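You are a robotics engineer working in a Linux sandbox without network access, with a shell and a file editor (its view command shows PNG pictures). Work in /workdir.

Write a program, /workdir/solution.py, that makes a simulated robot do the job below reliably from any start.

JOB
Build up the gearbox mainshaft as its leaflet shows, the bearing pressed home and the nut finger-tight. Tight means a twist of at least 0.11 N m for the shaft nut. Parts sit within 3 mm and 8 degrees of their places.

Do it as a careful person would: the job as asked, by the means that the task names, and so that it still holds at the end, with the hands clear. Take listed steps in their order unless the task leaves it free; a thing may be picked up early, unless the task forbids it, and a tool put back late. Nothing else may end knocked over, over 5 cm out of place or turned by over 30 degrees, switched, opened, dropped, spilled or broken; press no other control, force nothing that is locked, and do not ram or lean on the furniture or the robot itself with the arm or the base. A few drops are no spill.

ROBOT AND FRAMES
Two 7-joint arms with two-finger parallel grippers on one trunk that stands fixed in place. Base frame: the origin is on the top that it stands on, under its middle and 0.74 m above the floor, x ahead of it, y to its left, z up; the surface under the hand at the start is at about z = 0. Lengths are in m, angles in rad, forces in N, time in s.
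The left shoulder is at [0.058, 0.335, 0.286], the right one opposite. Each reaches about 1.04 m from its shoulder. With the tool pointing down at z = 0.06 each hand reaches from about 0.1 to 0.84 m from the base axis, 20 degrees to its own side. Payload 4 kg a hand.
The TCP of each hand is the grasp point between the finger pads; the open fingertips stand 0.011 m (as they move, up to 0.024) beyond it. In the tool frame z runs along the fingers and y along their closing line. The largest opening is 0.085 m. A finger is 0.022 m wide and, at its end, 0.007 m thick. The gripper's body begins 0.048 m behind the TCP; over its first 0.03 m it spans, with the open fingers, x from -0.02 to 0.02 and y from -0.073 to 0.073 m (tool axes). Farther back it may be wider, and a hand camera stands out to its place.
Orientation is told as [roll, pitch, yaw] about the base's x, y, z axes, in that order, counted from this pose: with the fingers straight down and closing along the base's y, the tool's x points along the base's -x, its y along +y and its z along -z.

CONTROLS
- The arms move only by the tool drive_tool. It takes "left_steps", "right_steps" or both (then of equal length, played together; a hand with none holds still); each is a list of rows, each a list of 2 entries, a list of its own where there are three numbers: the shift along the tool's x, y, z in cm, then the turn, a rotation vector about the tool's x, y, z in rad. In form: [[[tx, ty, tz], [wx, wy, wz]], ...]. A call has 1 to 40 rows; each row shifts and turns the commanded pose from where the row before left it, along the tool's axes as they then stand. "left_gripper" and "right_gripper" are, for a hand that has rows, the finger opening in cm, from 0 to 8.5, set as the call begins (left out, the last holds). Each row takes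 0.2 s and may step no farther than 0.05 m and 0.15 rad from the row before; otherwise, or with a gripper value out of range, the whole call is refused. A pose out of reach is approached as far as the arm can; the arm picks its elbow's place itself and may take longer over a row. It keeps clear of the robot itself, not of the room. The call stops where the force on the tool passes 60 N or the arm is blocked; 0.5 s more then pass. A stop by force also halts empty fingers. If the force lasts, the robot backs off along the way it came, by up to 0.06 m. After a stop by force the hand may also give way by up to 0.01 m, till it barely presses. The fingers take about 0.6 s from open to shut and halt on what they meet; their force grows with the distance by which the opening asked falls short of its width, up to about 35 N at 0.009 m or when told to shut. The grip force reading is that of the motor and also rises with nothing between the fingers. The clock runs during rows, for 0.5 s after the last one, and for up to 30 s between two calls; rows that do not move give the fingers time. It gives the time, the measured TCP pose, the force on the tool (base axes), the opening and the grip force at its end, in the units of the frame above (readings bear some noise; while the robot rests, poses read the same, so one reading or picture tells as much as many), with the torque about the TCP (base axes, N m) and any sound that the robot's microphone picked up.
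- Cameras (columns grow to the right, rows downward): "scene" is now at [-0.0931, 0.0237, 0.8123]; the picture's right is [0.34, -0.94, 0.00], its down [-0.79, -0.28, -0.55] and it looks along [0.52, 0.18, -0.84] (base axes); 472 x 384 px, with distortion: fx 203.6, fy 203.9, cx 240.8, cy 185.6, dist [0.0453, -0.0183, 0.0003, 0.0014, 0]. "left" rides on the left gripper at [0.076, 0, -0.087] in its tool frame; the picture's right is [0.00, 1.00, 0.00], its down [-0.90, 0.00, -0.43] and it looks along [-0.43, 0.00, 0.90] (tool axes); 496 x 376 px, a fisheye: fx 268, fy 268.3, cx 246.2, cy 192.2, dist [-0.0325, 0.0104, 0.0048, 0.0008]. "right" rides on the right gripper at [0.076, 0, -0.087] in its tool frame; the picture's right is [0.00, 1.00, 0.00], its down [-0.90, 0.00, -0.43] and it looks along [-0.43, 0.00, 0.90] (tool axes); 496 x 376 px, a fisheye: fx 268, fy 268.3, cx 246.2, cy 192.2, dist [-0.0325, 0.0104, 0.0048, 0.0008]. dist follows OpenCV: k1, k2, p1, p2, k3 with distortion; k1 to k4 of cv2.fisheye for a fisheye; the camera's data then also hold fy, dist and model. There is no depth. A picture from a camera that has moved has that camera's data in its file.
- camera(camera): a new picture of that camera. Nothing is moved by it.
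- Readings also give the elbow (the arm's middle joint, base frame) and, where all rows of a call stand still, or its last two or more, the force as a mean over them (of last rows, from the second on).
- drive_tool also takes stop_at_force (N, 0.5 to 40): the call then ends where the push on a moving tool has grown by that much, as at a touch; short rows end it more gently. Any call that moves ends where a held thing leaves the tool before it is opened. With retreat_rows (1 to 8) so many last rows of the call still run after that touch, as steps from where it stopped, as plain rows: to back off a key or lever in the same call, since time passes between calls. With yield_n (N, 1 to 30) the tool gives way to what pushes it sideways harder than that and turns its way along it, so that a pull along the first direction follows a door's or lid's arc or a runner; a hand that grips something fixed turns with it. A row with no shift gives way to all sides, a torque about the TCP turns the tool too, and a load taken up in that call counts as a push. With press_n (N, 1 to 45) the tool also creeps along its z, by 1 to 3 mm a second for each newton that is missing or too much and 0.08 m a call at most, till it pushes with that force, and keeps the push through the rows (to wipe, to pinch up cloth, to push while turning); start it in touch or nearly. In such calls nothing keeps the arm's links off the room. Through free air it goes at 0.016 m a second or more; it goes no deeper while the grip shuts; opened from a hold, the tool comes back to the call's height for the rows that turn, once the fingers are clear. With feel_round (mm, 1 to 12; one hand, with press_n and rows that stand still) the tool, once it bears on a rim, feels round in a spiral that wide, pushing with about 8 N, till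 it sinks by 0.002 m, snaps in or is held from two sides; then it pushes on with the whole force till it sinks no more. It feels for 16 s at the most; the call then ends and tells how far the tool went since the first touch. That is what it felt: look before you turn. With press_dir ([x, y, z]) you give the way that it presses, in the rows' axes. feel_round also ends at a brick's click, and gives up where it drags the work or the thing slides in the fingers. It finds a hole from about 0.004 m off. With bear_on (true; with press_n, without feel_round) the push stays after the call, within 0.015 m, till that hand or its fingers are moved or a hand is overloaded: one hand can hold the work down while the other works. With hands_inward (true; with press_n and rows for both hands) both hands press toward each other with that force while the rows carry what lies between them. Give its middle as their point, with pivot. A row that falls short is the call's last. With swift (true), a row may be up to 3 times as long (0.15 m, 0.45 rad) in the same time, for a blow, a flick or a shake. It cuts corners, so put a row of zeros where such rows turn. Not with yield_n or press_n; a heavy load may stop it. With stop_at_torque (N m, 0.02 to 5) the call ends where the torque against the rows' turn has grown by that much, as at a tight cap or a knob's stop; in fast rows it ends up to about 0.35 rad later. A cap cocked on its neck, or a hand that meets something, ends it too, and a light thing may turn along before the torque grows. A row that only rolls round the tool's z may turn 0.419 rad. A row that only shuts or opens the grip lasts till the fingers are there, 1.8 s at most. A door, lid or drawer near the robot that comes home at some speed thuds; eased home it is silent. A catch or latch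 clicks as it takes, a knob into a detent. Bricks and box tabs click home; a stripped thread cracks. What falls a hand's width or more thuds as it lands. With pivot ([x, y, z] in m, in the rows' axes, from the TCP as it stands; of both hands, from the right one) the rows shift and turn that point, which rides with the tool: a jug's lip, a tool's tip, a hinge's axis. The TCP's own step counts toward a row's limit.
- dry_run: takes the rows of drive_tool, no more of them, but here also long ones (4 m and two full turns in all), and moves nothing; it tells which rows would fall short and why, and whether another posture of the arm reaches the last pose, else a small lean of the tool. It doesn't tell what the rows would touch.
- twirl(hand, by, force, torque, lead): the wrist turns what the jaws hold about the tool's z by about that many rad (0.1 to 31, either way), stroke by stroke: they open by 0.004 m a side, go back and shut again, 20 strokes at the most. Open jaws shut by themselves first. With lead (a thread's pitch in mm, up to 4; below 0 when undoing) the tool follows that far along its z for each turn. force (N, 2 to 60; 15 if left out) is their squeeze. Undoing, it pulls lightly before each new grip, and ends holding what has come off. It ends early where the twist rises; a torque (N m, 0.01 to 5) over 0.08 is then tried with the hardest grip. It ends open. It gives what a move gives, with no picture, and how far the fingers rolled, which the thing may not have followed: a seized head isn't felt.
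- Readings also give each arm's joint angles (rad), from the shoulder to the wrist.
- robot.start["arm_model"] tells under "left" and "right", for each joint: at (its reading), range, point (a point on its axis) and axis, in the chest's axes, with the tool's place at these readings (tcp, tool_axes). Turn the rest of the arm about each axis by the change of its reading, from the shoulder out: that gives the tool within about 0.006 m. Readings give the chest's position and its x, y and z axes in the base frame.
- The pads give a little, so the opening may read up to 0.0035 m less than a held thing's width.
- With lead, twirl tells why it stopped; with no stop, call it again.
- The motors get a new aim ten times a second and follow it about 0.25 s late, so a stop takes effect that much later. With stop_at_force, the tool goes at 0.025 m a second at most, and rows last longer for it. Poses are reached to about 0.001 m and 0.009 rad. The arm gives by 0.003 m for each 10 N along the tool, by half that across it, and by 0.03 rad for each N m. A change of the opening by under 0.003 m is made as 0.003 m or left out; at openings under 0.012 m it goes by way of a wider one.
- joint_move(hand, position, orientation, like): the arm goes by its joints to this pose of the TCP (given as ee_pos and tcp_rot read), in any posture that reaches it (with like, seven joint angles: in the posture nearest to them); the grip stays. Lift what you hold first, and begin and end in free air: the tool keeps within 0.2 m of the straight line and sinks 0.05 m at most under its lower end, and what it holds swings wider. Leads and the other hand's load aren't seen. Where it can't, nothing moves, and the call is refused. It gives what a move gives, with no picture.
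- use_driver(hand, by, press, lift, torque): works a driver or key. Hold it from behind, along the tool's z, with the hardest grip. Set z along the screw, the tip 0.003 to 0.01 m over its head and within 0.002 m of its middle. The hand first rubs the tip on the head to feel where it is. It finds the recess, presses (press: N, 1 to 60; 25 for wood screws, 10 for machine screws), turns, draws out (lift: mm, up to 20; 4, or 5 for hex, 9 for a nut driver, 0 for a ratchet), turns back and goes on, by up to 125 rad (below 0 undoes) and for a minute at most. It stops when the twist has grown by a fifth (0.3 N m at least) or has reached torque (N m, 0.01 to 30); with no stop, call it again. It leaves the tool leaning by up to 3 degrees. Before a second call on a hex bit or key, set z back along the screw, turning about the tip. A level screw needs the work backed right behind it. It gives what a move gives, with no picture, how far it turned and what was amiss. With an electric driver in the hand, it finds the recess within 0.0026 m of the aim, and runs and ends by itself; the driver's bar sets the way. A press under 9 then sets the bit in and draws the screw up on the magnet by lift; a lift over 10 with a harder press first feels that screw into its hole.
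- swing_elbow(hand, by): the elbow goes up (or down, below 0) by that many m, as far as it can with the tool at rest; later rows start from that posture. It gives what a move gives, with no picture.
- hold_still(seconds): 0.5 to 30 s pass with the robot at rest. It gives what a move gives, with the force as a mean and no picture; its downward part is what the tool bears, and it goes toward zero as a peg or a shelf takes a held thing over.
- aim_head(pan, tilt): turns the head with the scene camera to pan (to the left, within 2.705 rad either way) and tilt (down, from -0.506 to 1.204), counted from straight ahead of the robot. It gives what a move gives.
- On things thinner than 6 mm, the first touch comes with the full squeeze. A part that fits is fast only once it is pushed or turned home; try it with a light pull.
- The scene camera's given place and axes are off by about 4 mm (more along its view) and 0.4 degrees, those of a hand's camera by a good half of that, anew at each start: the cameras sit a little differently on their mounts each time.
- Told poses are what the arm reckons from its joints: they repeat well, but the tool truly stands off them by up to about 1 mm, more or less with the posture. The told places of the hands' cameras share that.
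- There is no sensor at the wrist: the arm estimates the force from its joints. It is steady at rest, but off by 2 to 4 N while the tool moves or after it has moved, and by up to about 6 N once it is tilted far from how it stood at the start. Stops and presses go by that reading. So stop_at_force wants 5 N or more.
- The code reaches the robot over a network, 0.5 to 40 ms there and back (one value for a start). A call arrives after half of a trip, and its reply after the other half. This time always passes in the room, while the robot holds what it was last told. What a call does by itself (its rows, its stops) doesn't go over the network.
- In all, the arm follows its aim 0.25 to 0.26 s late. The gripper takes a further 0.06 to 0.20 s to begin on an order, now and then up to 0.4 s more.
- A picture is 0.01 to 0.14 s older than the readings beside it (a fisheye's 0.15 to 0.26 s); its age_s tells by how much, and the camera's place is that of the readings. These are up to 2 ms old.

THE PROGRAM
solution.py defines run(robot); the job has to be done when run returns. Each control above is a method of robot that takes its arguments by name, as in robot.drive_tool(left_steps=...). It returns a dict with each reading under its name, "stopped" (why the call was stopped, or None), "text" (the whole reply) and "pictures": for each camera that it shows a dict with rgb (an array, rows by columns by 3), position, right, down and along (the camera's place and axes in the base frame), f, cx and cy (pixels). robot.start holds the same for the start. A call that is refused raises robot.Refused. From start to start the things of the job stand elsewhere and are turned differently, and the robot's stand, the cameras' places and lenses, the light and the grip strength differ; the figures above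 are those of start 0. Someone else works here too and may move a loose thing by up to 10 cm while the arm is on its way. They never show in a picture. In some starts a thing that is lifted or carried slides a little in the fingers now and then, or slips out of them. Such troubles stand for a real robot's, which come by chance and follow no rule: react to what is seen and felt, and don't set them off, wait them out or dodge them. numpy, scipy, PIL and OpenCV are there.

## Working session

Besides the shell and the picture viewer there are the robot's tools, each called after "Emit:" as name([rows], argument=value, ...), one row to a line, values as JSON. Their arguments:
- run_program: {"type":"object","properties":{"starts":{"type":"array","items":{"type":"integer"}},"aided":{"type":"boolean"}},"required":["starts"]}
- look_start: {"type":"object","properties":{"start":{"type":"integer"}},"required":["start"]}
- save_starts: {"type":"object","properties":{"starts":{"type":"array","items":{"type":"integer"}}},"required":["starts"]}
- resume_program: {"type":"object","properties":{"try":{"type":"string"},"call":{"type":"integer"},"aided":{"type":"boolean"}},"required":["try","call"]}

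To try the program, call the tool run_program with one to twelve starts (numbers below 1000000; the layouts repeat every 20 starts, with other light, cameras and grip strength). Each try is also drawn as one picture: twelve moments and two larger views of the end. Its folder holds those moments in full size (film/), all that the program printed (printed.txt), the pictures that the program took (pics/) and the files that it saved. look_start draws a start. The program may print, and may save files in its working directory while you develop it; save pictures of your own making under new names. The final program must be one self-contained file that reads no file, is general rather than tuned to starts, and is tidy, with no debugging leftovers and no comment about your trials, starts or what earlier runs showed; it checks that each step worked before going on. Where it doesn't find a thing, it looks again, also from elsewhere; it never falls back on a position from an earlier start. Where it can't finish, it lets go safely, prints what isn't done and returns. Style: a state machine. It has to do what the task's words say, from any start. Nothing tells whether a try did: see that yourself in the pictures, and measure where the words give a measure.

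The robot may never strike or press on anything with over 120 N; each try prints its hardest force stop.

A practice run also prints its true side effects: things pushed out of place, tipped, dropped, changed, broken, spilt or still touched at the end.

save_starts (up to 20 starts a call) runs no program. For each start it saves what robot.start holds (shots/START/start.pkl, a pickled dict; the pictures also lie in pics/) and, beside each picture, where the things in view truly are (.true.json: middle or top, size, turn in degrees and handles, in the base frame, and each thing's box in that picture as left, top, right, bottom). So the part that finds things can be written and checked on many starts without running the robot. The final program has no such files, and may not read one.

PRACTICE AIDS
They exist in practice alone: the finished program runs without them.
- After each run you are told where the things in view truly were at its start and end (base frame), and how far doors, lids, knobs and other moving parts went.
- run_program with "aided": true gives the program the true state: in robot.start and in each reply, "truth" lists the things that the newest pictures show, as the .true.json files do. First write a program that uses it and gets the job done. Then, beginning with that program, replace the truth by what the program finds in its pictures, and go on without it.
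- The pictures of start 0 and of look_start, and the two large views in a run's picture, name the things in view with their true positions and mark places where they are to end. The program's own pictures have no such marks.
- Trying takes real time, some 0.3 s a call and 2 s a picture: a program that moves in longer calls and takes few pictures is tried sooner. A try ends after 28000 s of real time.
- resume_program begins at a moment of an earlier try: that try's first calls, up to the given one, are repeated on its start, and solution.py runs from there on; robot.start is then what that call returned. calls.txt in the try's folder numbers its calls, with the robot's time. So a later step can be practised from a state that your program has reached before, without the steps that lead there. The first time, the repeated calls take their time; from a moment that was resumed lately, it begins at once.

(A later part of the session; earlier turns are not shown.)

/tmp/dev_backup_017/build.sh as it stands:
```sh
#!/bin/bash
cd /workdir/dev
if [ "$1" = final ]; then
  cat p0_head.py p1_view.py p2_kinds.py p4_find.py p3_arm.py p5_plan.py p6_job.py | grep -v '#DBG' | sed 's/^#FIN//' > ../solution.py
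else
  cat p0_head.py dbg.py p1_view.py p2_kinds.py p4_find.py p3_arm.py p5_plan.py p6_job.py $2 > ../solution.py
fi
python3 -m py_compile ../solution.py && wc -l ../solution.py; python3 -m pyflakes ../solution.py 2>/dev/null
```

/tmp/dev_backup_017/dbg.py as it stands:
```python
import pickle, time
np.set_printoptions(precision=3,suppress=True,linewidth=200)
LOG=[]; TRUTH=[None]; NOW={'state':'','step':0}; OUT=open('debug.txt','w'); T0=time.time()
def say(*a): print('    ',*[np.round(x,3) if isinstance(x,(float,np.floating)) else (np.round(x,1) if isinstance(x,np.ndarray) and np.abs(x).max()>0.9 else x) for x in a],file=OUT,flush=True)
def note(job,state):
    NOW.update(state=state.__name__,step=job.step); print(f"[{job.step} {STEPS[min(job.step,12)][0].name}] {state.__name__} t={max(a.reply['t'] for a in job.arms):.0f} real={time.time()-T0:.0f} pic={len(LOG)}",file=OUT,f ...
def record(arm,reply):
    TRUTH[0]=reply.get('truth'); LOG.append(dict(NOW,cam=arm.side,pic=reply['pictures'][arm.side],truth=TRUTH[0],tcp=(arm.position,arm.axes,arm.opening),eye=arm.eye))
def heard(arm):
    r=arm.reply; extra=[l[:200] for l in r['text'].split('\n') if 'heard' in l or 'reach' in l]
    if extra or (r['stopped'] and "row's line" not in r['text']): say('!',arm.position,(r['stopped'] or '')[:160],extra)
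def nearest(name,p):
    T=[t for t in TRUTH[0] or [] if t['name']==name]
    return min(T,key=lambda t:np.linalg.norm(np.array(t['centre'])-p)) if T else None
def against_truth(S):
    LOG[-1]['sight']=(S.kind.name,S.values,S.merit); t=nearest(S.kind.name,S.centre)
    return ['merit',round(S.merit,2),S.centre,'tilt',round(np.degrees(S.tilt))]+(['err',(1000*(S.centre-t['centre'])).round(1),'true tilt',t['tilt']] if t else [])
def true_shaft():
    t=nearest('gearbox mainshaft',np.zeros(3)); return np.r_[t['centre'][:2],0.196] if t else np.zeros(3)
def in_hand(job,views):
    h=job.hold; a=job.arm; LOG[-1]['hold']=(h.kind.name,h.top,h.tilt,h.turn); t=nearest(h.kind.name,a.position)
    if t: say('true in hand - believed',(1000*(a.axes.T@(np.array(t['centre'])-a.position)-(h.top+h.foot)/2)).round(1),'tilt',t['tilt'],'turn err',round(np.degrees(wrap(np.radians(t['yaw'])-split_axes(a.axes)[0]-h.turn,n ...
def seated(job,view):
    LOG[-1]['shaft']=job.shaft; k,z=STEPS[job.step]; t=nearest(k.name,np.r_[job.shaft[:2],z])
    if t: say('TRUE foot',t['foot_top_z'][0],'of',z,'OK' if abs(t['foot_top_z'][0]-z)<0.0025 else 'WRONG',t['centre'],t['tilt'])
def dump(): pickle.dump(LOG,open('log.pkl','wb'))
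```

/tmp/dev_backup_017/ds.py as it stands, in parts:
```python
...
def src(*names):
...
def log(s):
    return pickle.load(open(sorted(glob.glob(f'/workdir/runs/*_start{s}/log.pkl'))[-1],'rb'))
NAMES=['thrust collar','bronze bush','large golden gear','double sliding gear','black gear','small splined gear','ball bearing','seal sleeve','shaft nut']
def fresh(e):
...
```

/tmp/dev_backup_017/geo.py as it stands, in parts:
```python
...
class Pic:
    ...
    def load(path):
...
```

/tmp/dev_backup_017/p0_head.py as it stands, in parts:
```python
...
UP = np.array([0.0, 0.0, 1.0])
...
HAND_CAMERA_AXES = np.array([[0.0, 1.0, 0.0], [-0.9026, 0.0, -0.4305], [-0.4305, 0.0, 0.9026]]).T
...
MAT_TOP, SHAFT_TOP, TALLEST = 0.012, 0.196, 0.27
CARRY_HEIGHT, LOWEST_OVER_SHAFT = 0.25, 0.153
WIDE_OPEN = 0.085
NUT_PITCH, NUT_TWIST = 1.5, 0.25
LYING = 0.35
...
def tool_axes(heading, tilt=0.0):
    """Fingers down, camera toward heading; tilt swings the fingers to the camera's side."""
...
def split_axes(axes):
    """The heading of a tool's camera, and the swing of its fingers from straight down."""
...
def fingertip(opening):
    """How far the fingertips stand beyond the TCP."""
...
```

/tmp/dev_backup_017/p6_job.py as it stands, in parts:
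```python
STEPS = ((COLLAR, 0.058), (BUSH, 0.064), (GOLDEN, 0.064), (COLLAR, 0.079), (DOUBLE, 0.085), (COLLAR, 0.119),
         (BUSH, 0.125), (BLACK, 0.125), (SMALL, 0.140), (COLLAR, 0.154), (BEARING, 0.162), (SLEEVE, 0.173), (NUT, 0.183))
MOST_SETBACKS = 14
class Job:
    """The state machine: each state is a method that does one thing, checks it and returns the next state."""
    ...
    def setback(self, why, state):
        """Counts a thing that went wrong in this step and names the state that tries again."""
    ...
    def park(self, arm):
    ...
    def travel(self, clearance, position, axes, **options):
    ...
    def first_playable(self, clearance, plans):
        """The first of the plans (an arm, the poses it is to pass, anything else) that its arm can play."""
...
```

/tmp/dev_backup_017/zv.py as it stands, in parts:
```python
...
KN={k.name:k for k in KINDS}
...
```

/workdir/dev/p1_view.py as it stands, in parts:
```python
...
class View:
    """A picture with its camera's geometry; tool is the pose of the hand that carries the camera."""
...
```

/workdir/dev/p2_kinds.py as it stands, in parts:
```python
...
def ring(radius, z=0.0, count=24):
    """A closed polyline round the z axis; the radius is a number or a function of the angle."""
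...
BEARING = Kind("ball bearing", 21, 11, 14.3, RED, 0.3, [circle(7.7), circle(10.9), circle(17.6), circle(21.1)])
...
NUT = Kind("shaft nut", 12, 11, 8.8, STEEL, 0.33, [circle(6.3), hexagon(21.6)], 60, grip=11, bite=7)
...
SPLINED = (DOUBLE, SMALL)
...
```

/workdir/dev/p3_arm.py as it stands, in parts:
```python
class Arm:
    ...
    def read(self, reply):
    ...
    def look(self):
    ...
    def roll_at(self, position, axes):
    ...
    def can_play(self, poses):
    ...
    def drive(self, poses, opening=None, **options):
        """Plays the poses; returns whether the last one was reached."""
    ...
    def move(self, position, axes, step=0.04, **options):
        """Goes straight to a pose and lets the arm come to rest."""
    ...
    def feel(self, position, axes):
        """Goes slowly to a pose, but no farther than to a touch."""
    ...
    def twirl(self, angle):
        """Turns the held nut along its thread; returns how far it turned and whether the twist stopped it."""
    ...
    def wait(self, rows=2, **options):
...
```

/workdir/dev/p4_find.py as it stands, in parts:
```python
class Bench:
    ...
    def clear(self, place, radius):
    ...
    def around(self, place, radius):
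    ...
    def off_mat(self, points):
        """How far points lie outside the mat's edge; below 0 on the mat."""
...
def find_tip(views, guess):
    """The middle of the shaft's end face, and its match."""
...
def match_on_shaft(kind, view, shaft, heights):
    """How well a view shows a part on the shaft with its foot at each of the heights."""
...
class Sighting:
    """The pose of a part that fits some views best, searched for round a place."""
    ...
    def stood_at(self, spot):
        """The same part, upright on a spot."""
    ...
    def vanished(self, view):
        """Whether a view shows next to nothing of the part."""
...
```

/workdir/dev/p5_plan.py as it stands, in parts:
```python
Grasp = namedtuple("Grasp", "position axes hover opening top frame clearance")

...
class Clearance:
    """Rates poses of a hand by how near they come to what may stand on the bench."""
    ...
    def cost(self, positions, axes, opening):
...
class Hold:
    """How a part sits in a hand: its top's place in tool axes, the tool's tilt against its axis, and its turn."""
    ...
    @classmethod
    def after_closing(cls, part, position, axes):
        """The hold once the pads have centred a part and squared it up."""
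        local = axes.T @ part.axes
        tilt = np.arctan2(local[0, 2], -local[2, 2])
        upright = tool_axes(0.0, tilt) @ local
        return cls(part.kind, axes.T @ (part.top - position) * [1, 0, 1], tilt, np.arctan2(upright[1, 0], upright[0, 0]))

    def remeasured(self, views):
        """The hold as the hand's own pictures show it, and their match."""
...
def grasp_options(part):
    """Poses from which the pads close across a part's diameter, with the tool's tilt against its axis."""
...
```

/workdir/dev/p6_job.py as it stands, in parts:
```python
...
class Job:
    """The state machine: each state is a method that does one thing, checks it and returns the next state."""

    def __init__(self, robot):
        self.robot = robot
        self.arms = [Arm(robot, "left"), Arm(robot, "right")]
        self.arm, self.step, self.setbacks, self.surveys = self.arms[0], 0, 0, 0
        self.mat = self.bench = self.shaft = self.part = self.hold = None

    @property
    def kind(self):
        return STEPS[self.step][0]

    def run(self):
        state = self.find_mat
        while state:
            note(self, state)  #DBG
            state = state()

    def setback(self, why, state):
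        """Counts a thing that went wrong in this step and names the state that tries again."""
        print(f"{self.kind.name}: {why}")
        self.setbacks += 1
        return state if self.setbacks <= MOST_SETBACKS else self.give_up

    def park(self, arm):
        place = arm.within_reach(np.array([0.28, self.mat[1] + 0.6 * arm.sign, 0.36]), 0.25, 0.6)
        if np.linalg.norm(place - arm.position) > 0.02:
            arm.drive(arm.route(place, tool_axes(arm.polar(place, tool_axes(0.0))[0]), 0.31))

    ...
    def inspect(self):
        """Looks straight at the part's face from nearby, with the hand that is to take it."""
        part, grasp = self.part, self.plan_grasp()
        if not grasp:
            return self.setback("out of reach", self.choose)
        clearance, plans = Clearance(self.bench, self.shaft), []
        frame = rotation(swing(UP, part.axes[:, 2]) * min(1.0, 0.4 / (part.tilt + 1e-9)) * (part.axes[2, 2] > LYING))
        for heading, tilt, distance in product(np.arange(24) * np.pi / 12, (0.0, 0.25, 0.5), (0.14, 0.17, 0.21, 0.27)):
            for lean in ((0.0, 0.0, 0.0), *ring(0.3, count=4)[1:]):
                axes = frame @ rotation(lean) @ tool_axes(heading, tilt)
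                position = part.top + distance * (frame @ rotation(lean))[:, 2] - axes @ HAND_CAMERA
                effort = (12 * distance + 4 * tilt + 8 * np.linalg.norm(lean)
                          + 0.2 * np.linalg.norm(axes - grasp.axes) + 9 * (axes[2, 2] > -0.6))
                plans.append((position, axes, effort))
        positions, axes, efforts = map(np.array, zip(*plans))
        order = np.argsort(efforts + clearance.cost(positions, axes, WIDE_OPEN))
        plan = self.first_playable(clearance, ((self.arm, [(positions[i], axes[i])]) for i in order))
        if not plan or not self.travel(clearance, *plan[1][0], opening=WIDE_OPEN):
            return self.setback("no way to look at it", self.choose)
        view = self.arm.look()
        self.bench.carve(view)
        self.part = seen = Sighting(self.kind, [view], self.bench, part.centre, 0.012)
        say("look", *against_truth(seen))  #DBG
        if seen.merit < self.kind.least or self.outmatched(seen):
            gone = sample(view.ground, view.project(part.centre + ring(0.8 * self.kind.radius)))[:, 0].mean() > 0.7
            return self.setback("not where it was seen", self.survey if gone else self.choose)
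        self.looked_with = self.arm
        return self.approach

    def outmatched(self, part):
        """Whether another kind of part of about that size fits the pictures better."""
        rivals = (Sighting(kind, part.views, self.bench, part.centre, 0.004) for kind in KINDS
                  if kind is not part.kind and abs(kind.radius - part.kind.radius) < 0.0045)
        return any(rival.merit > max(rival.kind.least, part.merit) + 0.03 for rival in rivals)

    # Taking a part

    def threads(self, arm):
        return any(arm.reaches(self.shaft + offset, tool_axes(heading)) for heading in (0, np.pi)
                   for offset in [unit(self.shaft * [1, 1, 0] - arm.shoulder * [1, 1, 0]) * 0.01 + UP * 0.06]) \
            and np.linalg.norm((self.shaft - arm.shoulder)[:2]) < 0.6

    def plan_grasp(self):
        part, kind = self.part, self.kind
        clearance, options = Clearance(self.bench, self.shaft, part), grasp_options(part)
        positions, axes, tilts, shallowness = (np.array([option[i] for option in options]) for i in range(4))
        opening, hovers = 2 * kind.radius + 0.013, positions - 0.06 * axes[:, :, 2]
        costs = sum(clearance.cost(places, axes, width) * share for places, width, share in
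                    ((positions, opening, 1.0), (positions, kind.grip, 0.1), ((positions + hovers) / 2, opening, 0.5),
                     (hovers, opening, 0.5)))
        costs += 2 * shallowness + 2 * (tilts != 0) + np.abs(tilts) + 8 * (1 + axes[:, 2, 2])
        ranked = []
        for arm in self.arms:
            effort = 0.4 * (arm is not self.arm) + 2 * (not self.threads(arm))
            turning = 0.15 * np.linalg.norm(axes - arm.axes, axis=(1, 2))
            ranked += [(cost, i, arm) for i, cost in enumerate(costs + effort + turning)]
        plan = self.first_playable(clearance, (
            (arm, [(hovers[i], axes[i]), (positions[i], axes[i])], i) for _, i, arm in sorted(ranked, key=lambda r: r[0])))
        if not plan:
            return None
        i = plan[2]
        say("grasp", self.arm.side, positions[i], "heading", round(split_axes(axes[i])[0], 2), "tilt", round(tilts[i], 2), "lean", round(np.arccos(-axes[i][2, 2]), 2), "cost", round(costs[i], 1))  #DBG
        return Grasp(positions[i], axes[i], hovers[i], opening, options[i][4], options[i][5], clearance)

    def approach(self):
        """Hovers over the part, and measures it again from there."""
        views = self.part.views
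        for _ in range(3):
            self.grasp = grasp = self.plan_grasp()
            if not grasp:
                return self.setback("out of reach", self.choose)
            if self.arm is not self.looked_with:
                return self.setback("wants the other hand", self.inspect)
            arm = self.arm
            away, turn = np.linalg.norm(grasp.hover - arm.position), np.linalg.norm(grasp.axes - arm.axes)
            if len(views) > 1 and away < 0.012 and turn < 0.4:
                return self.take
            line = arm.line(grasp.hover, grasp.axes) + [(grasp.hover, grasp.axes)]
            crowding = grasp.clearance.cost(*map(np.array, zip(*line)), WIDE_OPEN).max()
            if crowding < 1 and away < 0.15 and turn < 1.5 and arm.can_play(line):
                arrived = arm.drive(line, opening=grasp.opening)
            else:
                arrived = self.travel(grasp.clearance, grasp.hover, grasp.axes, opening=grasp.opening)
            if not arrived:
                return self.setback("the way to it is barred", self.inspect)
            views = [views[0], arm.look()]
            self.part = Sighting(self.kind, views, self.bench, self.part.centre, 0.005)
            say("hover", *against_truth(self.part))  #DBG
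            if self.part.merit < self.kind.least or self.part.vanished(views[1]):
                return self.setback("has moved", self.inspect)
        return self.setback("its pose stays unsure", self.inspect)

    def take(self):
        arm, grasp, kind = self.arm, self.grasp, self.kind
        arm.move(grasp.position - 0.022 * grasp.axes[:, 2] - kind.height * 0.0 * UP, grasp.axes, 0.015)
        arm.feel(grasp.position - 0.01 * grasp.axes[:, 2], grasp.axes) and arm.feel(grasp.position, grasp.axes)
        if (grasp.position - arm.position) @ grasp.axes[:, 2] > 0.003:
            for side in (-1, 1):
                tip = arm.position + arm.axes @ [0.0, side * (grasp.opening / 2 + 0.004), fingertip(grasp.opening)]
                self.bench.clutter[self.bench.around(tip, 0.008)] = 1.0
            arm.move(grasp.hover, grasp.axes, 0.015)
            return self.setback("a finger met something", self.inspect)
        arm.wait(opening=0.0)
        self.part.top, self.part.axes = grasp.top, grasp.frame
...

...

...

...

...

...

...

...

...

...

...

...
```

```bash
cd /workdir/dev; python3 - <<'E'
s=open('p6_job.py').read()
head=s[:s.index("    # Taking a part")]
head=head.replace('''        self.mat = self.bench = self.shaft = self.part = self.hold = None
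''','''        self.mat = self.bench = self.shaft = self.spline_turn = self.heading = None
        self.part = self.grasp = self.hold = self.width = None
        self.candidates, self.threaded = {}, False
''')
head=head.replace('''    def run(self):
        state = self.find_mat
        while state:
            note(self, state)  #DBG
            state = state()
''','''    @property
    def seat(self):
        return STEPS[self.step][1]

    def run(self):
        state = self.find_mat
        while state:
            note(self, state)  #DBG
            try:
                state = state()
            except self.robot.Refused as refusal:
                state = self.setback(f"a move was refused: {refusal}", self.set_down if self.hold else self.survey)
''')
head=head.replace('''        print(f"{self.kind.name}: {why}")
''','''        print(f"{self.kind.name}: {why}")
        say("SETBACK", why)  #DBG
''')
head=head.replace('''part, grasp = self.part, self.plan_grasp()''','''part, grasp = self.part, self.plan_grasp(self.arms)''')
head=head.replace('''        self.looked_with = self.arm
''','')
tail='''    # Taking a part

    def works_over_shaft(self, arm):
        return 0.21 < np.linalg.norm((self.shaft - arm.shoulder)[:2]) < 0.6

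    def plan_grasp(self, arms, steadiness=0.15):
        """The best way for one of the arms to take the part; steadiness weighs against turning the hand."""
        part, kind = self.part, self.kind
        clearance, options = Clearance(self.bench, self.shaft, part), grasp_options(part)
        positions, axes, tilts, shallowness = (np.array([option[i] for option in options]) for i in range(4))
        hovers = positions - 0.06 * axes[:, :, 2]
        costs = 0.1 * clearance.cost(positions, axes, kind.grip)
        for places, share in ((positions, 1.0), ((positions + hovers) / 2, 0.5), (hovers, 0.5)):
            costs += share * clearance.cost(places, axes, kind.opening)
        costs += 2 * shallowness + 2 * (tilts != 0) + np.abs(tilts) + 8 * (1 + axes[:, 2, 2])
        ranked = []
        for arm in arms:
            effort = 0.4 * (arm is not self.arm) + 2 * (not self.works_over_shaft(arm))
            effort += 20 * max(np.linalg.norm((part.centre - arm.shoulder)[:2]) - 0.6, 0.0)
            turning = steadiness * np.linalg.norm(axes - arm.axes, axis=(1, 2))
            ranked += [(cost, i, arm) for i, cost in enumerate(costs + effort + turning)]
        plan = self.first_playable(clearance, ((arm, [(hovers[i], axes[i]), (positions[i], axes[i])], i)
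                                               for _, i, arm in sorted(ranked, key=lambda entry: entry[0])))
        if not plan:
            return None
        i = plan[2]
        say("grasp", self.arm.side, positions[i], "heading", round(split_axes(axes[i])[0], 2), "tilt", round(tilts[i], 2), "lean", round(np.arccos(min(1, -axes[i][2, 2])), 2), "cost", round(costs[i], 1))  #DBG
        return Grasp(positions[i], axes[i], hovers[i], *options[i][4:], clearance)

    def approach(self):
        """Hovers over the part, and measures it again from there."""
        arm, views = self.arm, self.part.views
        for steadiness in (0.15, 1.0, 3.0, 9.0):
            self.grasp = grasp = self.plan_grasp([arm], steadiness)
            if not grasp:
                return self.setback("out of this hand's reach", self.inspect)
            away, turn = np.linalg.norm(grasp.hover - arm.position), np.linalg.norm(grasp.axes - arm.axes)
            if len(views) > 1 and away < 0.02 and turn < 0.4:
                return self.take
            line = arm.line(grasp.hover, grasp.axes) + [(grasp.hover, grasp.axes)]
            crowding = grasp.clearance.cost(*map(np.array, zip(*line)), arm.opening).max()
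            if crowding < 1 and away < 0.15 and turn < 1.5 and arm.can_play(line):
                arrived = arm.drive(line, opening=self.kind.opening)
            else:
                arrived = self.travel(grasp.clearance, grasp.hover, grasp.axes, opening=self.kind.opening)
            if not arrived:
                return self.setback("the way to it is barred", self.inspect)
            views = [views[0], arm.look()]
            self.part = Sighting(self.kind, views, self.bench, self.part.centre, 0.005)
            say("hover", *against_truth(self.part))  #DBG
            if self.part.merit < self.kind.least or self.part.vanished(views[1]):
                return self.setback("has moved", self.inspect)
        return self.setback("its pose stays unsure", self.inspect)

    def take(self):
        """Feels down to the part, grips it and lifts it."""
        arm, grasp, kind = self.arm, self.grasp, self.kind
        along = grasp.axes[:, 2]
        arm.move(grasp.position - 0.045 * along, grasp.axes, 0.015)
        arm.move(grasp.position - 0.022 * along, grasp.axes, 0.015)
        if arm.feel(grasp.position - 0.01 * along, grasp.axes):
            arm.feel(grasp.position, grasp.axes)
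        if (grasp.position - arm.position) @ along > 0.003:
            for side in (-1, 1):
                tip = arm.position + arm.axes @ [0.0, side * (kind.opening / 2 + 0.004), fingertip(kind.opening)]
                self.bench.clutter[self.bench.around(tip, 0.008)] = 1.0
            arm.move(grasp.hover, grasp.axes, 0.015)
            return self.setback("a finger met something", self.inspect)
        arm.wait(opening=0.0)
        self.width = arm.opening
        if not kind.grip - 0.006 < self.width < kind.grip + 0.004:
            say("closed", arm.opening)  #DBG
            arm.wait(opening=kind.opening)
            arm.move(grasp.hover, grasp.axes, 0.015)
            return self.setback("the grip is not as wide as the part", self.inspect)
        self.hold = Hold.after_closing(kind, grasp.top, grasp.frame, arm.position, arm.axes)
        say("closed", arm.opening, "off", 1000 * (arm.position - grasp.position), "hold", 1000 * self.hold.top, round(self.hold.tilt, 3))  #DBG
        arm.move(arm.position + 0.008 * (grasp.frame[:, 2] if self.part.tilt < 1 else UP), arm.axes, 0.004)
        arm.move(grasp.hover + 0.008 * UP, grasp.axes, 0.015)
        if self.slipped():
            return self.recover
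        self.bench.clear(self.part.centre, kind.radius + 0.004)
        squarely = not self.part.tilt and abs(self.hold.tilt) < 0.1
        return self.aim if squarely and self.works_over_shaft(arm) else self.set_down

    def slipped(self):
        return self.arm.opening < self.width - 0.003

    def recover(self):
        """After a slip in free air: stands the part down if the fingers still have it, else looks for it."""
        self.arm.wait()
        self.width = self.arm.opening
        if self.width > 0.006:
            return self.setback("sits askew in the fingers", self.set_down)
        self.hold = None
        return self.setback("slipped out of the fingers", self.survey)

    def set_down(self):
        """Stands the held part on the mat, where it can be taken squarely."""
        spot = self.stand_on_mat()
        if spot is None:
            return self.recover if self.slipped() else self.give_up
        self.part, self.setbacks = self.part.stood_at(spot), self.setbacks + 1
        return self.inspect if self.setbacks <= MOST_SETBACKS else self.give_up

    def stand_on_mat(self):
        """Puts the held part upright on the roomiest spot of the mat, and returns that spot."""
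        arm, hold, bench, kind = self.arm, self.hold, self.bench, self.kind
        clearance = Clearance(bench, self.shaft)
        free = np.uint8((clearance.maps[..., 0] == 0) & (bench.off_mat(bench.cells) < 0))
        room = (cv2.distanceTransform(free, cv2.DIST_L2, 5) * bench.STEP)[::8, ::8].ravel()
        spots = bench.cells[::8, ::8].reshape(-1, 3)
        easy = np.any([np.abs(np.linalg.norm((spots - taker.shoulder)[:, :2], axis=1) - 0.43) < 0.17
                       for taker in self.arms if self.works_over_shaft(taker)], 0)
        worth = np.minimum(room, 0.06) - 0.03 * ~easy
        options = [(spots[i], *hold.pose(spots[i], heading), worth[i]) for i in np.flatnonzero(room > kind.radius + 0.006)
                   for heading in np.arange(12) * np.pi / 6]
        if not options:
            return None
        spots, positions, axes, worth = map(np.array, zip(*options))
        costs = clearance.cost(positions + 0.002 * UP, axes, kind.opening) - 100 * worth
        costs += 0.1 * np.linalg.norm(axes - arm.axes, axis=(1, 2)) + np.linalg.norm(positions - arm.position, axis=1)
        plan = self.first_playable(clearance, ((arm, [(positions[i] + 0.04 * UP, axes[i]), (positions[i], axes[i])], spots[i])
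                                               for i in np.argsort(costs)))
        if not plan:
            return None
        _, (above, (position, axes)), spot = plan
        say("set down", spot)  #DBG
        if not self.travel(clearance, *above) or self.slipped():
            return None
        if arm.feel(position + 0.01 * UP, axes):
            arm.feel(position - 0.008 * UP, axes)
        arm.wait(opening=kind.opening)
        self.hold = None
        arm.move(arm.position - 0.06 * axes[:, 2], axes, 0.015)
        return spot

    # Putting it on the shaft

    def aim(self):
        """Measures the shaft's tip and the part in the hand from beside the shaft."""
        arm, clearance, plans = self.arm, Clearance(self.bench, self.shaft), []
        first = self.spline_turn - self.hold.turn if self.kind in SPLINED else 0.0
        for heading in first + np.arange(6) * np.pi / 3:
            axes = tool_axes(heading)
            poses = [(self.shaft + UP * 0.053 - axes[:, 0] * back, axes) for back in (0.076, 0.03)]
            poses += [(np.r_[self.shaft[:2], z], axes) for z in (0.24, LOWEST_OVER_SHAFT)]
            plans.append((arm, poses, heading))
        plan = self.first_playable(clearance, sorted(plans, key=lambda plan: abs(abs(arm.roll_at(*plan[1][2])) - 1.0)))
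        if not plan:
            return self.setback("this hand can't reach the shaft", self.set_down)
        _, poses, self.heading = plan
        views = []
        for pose in poses[:2]:
            arrived = arm.move(*pose) if views else self.travel(clearance, *pose)
            if self.slipped():
                return self.recover
            if not arrived:
                return self.setback("the way to the shaft is barred", self.aim)
            views.append(arm.look())
        tip, match = find_tip(views, self.shaft)
        say("tip", 1000 * (tip - true_shaft()), round(match, 2))  #DBG
        if match < 0.15:
            self.stand_on_mat()
            return self.give_up if self.hold else self.setback("the shaft's tip is not where it was", self.survey)
        hold, match = self.hold.remeasured(views)
        in_hand(self, hold, match)  #DBG
        if self.kind in SPLINED:
            self.heading -= hold.turn - self.hold.turn
        self.shaft, self.hold = tip, hold
        if abs(hold.tilt) > 0.15 or abs(hold.top[0]) > 0.006:
            return self.setback("has slid in the fingers", self.set_down)
        return self.thread

    def nudges(self):
        """Shifts and turns to try, the likeliest first."""
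        turns = [(np.zeros(3), turn) for turn in (0.14, -0.14, 0.28, -0.28, 0.42, -0.42, 0.52) if self.kind in SPLINED]
        near, far = ([(shift, 0.0) for shift in ring(radius, count=6)[1:]] for radius in (0.0012, 0.0024))
        return [(np.zeros(3), 0.0)] + turns[:2] + near + turns[2:] + far

    def pose_on_shaft(self, height, shift=0.0, turn=0.0):
        return self.hold.pose(self.shaft + shift + UP * (height - SHAFT_TOP), self.heading + turn)

    def thread(self):
        """Lowers the part over the shaft; where it catches, it is lifted, nudged and lowered again."""
        arm, hold, kind = self.arm, self.hold, self.kind
        rest = self.seat + {BEARING: 0.001, NUT: 0.009}.get(kind, 0.0)
        lowest = max(rest - 0.003, LOWEST_OVER_SHAFT - hold.foot[2])
        height, self.threaded = SHAFT_TOP + 0.002, False
        for nudge in self.nudges():
            arm.move(*self.pose_on_shaft(height + 0.006, *nudge), 0.02)
            arm.move(*self.pose_on_shaft(height + 0.003, *nudge), 0.002)
            for stage in [z for z in (0.186, 0.166) if lowest + 0.006 < z < height] + [lowest]:
                if self.slipped() or not arm.feel(*self.pose_on_shaft(stage, *nudge)):
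                    break
            if self.slipped():
                return self.setback("slipped out over the shaft", self.release)
            height = (arm.position + arm.axes @ hold.foot)[2] - self.shaft[2] + SHAFT_TOP
            say("foot at", round(1000 * height, 1), "of", round(1000 * max(rest, lowest), 1), "nudge", 1000 * nudge[0], nudge[1])  #DBG
            if height < max(rest, lowest) + 0.0025:
                self.threaded = True
                return self.tighten if kind is NUT else self.release
            arm.move(*self.pose_on_shaft(height + 0.004, *nudge), 0.002)
        arm.move(*self.pose_on_shaft(SHAFT_TOP + 0.015), 0.01)
        return self.setback("does not go on", self.set_down)

    def release(self):
        self.arm.wait(opening=self.kind.opening)
        self.hold = None
        return self.press if self.kind is BEARING and self.threaded else self.check

    def press(self):
        """Pushes the bearing home with a fingertip on either side of the shaft."""
        arm, axes = self.arm, tool_axes(self.heading)
        top = self.shaft + UP * (self.seat + BEARING.height - SHAFT_TOP + fingertip(PRESS_OPENING))
        arm.move(top + 0.012 * UP, axes, 0.01)
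        arm.wait(opening=PRESS_OPENING)
        arm.move(top + 0.007 * UP, axes, 0.002)
        arm.feel(top - 0.004 * UP, axes)
        touch, home = arm.position[2], False
        for force in (35, 45):
            arm.wait(10, press_n=force)
            say("pressed", force, "touch", round(1000 * (touch - top[2]), 1), "sank", round(1000 * (touch - arm.position[2]), 2))  #DBG
            home = "snap" in arm.reply["text"] or touch - arm.position[2] > 0.0009
            if home:
                break
        arm.move(top + 0.012 * UP, axes, 0.005, opening=PRESS_OPENING + 0.008)
        return self.check if home else self.setback("does not go home", self.press)

    def tighten(self):
        """Runs the nut down until the twist rises, and tries that once more."""
        arm, turned, stops = self.arm, 0.0, 0
        start = arm.position[2]  #DBG
        while stops < 2 and turned < 2 * NUT_TURN:
            rolled, stopped = arm.twirl(20)
            say("twirl", rolled, round(1000 * (start - arm.position[2]), 1), arm.reply["stopped"], true_nut(arm))  #DBG
            turned += max(rolled, 1.0)
            stops = stops * (rolled < 1.0) + stopped
        arm.wait(opening=self.kind.opening)
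        self.hold = None
        if stops < 2 or turned < 0.75 * NUT_TURN:
            return self.setback("does not come tight at its place", self.give_up)
        return self.check

    def check(self):
        """Sees from the side at what height the part has come to rest on the shaft."""
        arm, clearance, matches = self.arm, Clearance(self.bench, self.shaft), []
        heights = np.arange(self.seat - 0.002, SHAFT_TOP + 0.003, 0.001)
        seated = heights < self.seat + 0.0035
        for turn in (0.0, 1.0, -1.0, 2.0, -2.0):
            axes = tool_axes(self.heading + turn)
            position = np.r_[self.shaft[:2], self.seat + self.kind.height + 0.06] + 0.07 * axes[:, 0]
            if not self.first_playable(clearance, [(arm, [(position, axes)])]):
                continue
            self.travel(clearance, position, axes, opening=WIDE_OPEN)
            matches.append(match_on_shaft(self.kind, arm.look(), self.shaft, heights))
            match = np.mean(matches, 0)
            seat_log(self, heights, match, seated)  #DBG
            if match[seated].max() > max(0.2, match[~seated].max()):
                return self.next_step
            if len(matches) == 3:
                break
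        return self.next_step  #DBG

    def next_step(self):
        self.step, self.setbacks = self.step + 1, 0
        return self.choose if self.step < len(STEPS) else self.finish

    def finish(self):
        self.park(self.arm)
        print("The mainshaft is built up.")

    def give_up(self):
        """Puts down what the hand holds, clears the bench and tells what is left to do."""
        try:
            if self.hold:
                self.stand_on_mat()
            if self.mat is not None:
                self.park(self.arm)
        except self.robot.Refused as refusal:
            print(f"The hand could not be cleared: {refusal}")
        print("Not done: " + ", ".join(kind.name for kind, _ in STEPS[self.step:]))


def run(robot):
    try:  #DBG
        Job(robot).run()  #DBG
    finally:  #DBG
        dump()  #DBG
#FIN    Job(robot).run()
'''
open('p6_job.py','w').write(head+tail)
def sub(f,a,b):
    s=open(f).read(); assert s.count(a)==1,(f,a,s.count(a)); open(f,'w').write(s.replace(a,b))
sub('p5_plan.py','"position axes hover opening top frame clearance"','"position axes hover top frame clearance"')
sub('p5_plan.py','def after_closing(cls, part, position, axes):','def after_closing(cls, kind, top, frame, position, axes):')
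sub('p5_plan.py','axes.T @ part.axes','axes.T @ frame')
sub('p5_plan.py','cls(part.kind, axes.T @ (part.top - position)','cls(kind, axes.T @ (top - position)')
sub('p0_head.py','WIDE_OPEN = 0.085','WIDE_OPEN, PRESS_OPENING = 0.085, 0.019')
sub('p0_head.py','NUT_PITCH, NUT_TWIST = 1.5, 0.25','NUT_PITCH, NUT_TURN, NUT_TWIST = 1.5, 37.0, 0.25')
open('dbg.py','w').write('''import pickle, time
np.set_printoptions(precision=3,suppress=True,linewidth=200)
LOG=[]; TRUTH=[None]; NOW={'state':'','step':0}; OUT=open('debug.txt','w'); T0=time.time(); JOB=[None]; HELD=[None]; PLACES={}
def say(*a): print('    ',*[np.round(x,3) if isinstance(x,(float,np.floating)) else (np.round(x,1) if isinstance(x,np.ndarray) and np.abs(x).max()>0.9 else x) for x in a],file=OUT,flush=True)
def note(job,state):
    JOB[0]=job; NOW.update(state=state.__name__,step=job.step); print(f"[{job.step} {STEPS[min(job.step,12)][0].name}] {state.__name__} t={max(a.reply['t'] for a in job.arms):.0f} real={time.time()-T0:.0f} pic={len(LOG)}",file=OUT,flush=True)
def record(arm,reply):
    TRUTH[0]=reply.get('truth'); pic=dict(reply['pictures'][arm.side]); pic['rgb']=cv2.imencode('.png',np.asarray(pic['rgb']))[1]
    LOG.append(dict(NOW,cam=arm.side,pic=pic,truth=TRUTH[0],tcp=(arm.position,arm.axes,arm.opening),eye=arm.eye))
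def heard(arm):
    r=arm.reply; extra=[l[:200] for l in r['text'].split('\\n') if 'heard' in l or 'reach' in l]
    if extra or (r['stopped'] and "row's line" not in r['text']): say('!',arm.position,(r['stopped'] or '')[:160],extra)
    if r.get('truth'): TRUTH[0]=r['truth']
    h=JOB[0].hold; t=h and arm is JOB[0].arm and nearest(h.kind.name,arm.position)
    if not t: HELD[0]=None; return
    now=np.r_[1000*arm.axes.T@(np.array(t['centre'])-arm.position),t['tilt']-np.degrees(np.arccos(min(1,-arm.axes[2,2])))]
    if HELD[0] is not None and (np.linalg.norm((now-HELD[0])[:3])>2.2 or abs(now[3]-HELD[0][3])>4): say('SLID',HELD[0],'->',now,'at',arm.position,'gap',arm.opening); HELD[0]=now
    if HELD[0] is None: HELD[0]=now
def nearest(name,p):
    T=[t for t in TRUTH[0] or [] if t['name']==name]
    return min(T,key=lambda t:np.linalg.norm(np.array(t['centre'])-p)) if T else None
def against_truth(S):
    LOG[-1]['sight']=(S.kind.name,S.values,S.merit); t=nearest(S.kind.name,S.centre)
    return ['merit',round(S.merit,2),S.centre,'tilt',round(np.degrees(S.tilt))]+(['err',(1000*(S.centre-t['centre'])).round(1),'true tilt',t['tilt']] if t else [])
def true_shaft():
    t=nearest('gearbox mainshaft',np.zeros(3)); return np.r_[t['centre'][:2],0.196] if t else np.zeros(3)
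def true_nut(arm):
    TRUTH[0]=arm.reply.get('truth'); t=nearest('shaft nut',arm.position); return t and (t['foot_top_z'][0],t['yaw'])
def in_hand(job,new,match):
    h=job.hold; a=job.arm; LOG[-1]['hold']=(h.kind.name,h.top,h.tilt,h.turn); t=nearest(h.kind.name,a.position)
    say('hand',round(match,2),'change',(1000*(new.top-h.top)).round(1),np.degrees([new.tilt-h.tilt,new.turn-h.turn]).round(1),*(['true-new',(1000*(a.axes.T@(np.array(t['centre'])-a.position)-(new.top+new.foot)/2)).round(1),'tilt',t['tilt']] if t else []))
def seat_log(job,heights,match,seated):
    LOG[-1]['shaft']=job.shaft; k,z=STEPS[job.step]; t=nearest(k.name,np.r_[job.shaft[:2],z])
    say('seat',*[f'{match[m].max():.2f}@{1000*(heights[m][match[m].argmax()]-z):+.0f}' for m in (seated,~seated)],*(['TRUE foot',t['foot_top_z'][0],'OK' if abs(t['foot_top_z'][0]-z)<0.0025 else 'WRONG',t['centre'],t['tilt']] if t else []))
def dump(): pickle.dump(LOG,open('log.pkl','wb'))

''')
sub('ds.py','''    return pickle.load(open(sorted(glob.glob(f'/workdir/runs/*_start{s}/log.pkl'))[-1],'rb'))
''','''    L=pickle.load(open(sorted(glob.glob(f'/workdir/runs/*_start{s}/log.pkl' if isinstance(s,int) else f'/workdir/runs/{s}/log.pkl'))[-1],'rb'))
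    for e in L:
        if isinstance(e,dict) and e['pic']['rgb'].ndim<3: e['pic']['rgb']=cv2.imdecode(e['pic']['rgb'],1)
    return L
''')
E
./build.sh; df -h /workdir | tail -1; du -sh ../runs
export OMP_NUM_THREADS=1 OPENBLAS_NUM_THREADS=1; cat > a2.py <<'E'
from zv import *
import time,sys
exec(src('p5_plan'))
L=log(sys.argv[1])
A=[(L[i-1],e) for i,e in enumerate(L) if 'hold' in e]
def vw(e): P,T,_=e['tcp']; return View(e['pic'],P+T@e['eye'],T@HAND_CAMERA_AXES,(P,T))
for e0,e in A:
    name,top,tilt,turn=e['hold']; k=KN[name]; views=[vw(e0),vw(e)]
    t=min([t for t in e['truth'] if t['name']==name],key=lambda t:np.linalg.norm(t['centre']-e['tcp'][0]))
    tt=e['tcp'][1].T@(np.array(t['centre'])+UP*k.height/2-e['tcp'][0]); s=''
    for d,dt in (((0,0,0),0),((0,0,-0.005),0),((0.004,0,0),0),((0,0,0),0.3)):
        t0=time.time(); h,m=Hold(k,top+d,tilt+dt,turn).remeasured(views)
        s+=f' | {(1000*(h.top-top))[::2].round(1)} {np.degrees(h.tilt-tilt):.0f} {m:.2f}'
    tip,m=find_tip(views,np.r_[0.365,0,0.196])
    print(f'{name[:12]:12s}',(1000*(tt-top))[::2].round(1),s,f'{time.time()-t0:.1f}s',(1000*(tip-[0.365,0,0.196])).round(1),round(m,2))
E
python3 a2.py 017_start2
```

```text
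1216 ../solution.py
/dev/vda        252G  2.9G   79G   4% /
1.2G	../runs
thrust colla [0.6 0.7]  | [0.2 0.5] -0 0.55 | [ 0.4 -0.6] 1 0.50 | [ 0.9 -0.4] -1 0.48 | [-2.6  4.1] 8 0.49 0.4s [-0.5  0.7 -0. ] 0.54
bronze bush  [ 1.  -0.8]  | [ 0.2 -1.5] 1 0.37 | [ 0.6 -2.6] 3 0.36 | [ 1.6 -4. ] 3 0.33 | [-1.5 -0.8] 17 0.29 0.5s [-0.8  0.5  0. ] 0.49
large golden [ 0.1 -0.3]  | [-0.4  0.4] -0 0.40 | [ 1.1 -2.7] 1 0.41 | [ 1.3 -3. ] 1 0.37 | [-1.  -0.4] 13 0.26 0.5s [-0.3  0.9 -0. ] 0.43
thrust colla [-0.1 -0.5]  | [-1.4  0.2] 2 0.57 | [ 0.3 -2.3] 0 0.55 | [-2.   1.1] 3 0.51 | [-3.   2.4] 7 0.51 0.4s [-0.3  0.5  0. ] 0.48
double slidi [-0.2  0.1]  | [-0.3 -0.6] 0 0.38 | [-0. -1.] 0 0.33 | [-0. -1.] 0 0.29 | [-0.3 -0.1] 17 0.17 0.6s [-0.6  0.2 -0.3] 0.51
thrust colla [0.5 0.2]  | [-0.2 -1.3] 1 0.56 | [ 0.3 -2.1] 0 0.54 | [ 0.2 -1.9] 0 0.49 | [-2.8  2.4] 7 0.47 0.4s [-0.7  0.9  0. ] 0.5
bronze bush  [ 0.1 -0.5]  | [-0.6 -1.5] 1 0.35 | [-0.4 -1.8] 2 0.34 | [-5.2  5.2] -2 0.30 | [0.1 0.3] 16 0.29 0.4s [ 0.5  0.5 -0. ] 0.43
black gear   [-0.5  0.6]  | [-0.4 -0.7] -0 0.61 | [-0.2 -0.8] -0 0.56 | [-0.3 -0.7] -0 0.52 | [-0.6 -0.4] 0 0.48 0.5s [-1.   0.6 -0. ] 0.45
small spline [-0.2 -0.8]  | [-0.3 -1.4] 1 0.69 | [ 0.2 -2.1] 0 0.66 | [ 0.6 -2.5] -0 0.61 | [-2.6  1.3] 5 0.41 0.4s [-0.9  0.7  0. ] 0.39
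thrust colla [ 1.2 -0.7]  | [-0.7 -0.2] 3 0.57 | [ 0.9 -2. ] 0 0.55 | [ 1.  -2.2] -0 0.51 | [-2.1  1.9] 6 0.51 0.4s [-0.3  0.8 -0. ] 0.42
ball bearing [0.5 1.3]  | [0.2 0. ] 0 0.59 | [ 0.5 -0.4] 0 0.53 | [ 0.7 -0.6] -0 0.50 | [-0.2  0.8] 1 0.45 0.4s [-1.2  1.1 -0. ] 0.41
seal sleeve  [ 0.8 -0.3]  | [-0.1 -0.7] 1 0.56 | [ 0.1 -1. ] 2 0.53 | [ 0.  -0.9] 2 0.49 | [-0.5 -0.2] 3 0.46 0.4s [-0.5  0.6 -0. ] 0.49
shaft nut    [ 1.4 -1.5]  | [-0.1 -0.3] 0 0.46 | [ 0.5 -1.2] 1 0.41 | [3.6 2.9] 0 0.44 | [-0.8 -0.8] 17 0.46 0.4s [-1.2  1.3  0. ] 0.44
```

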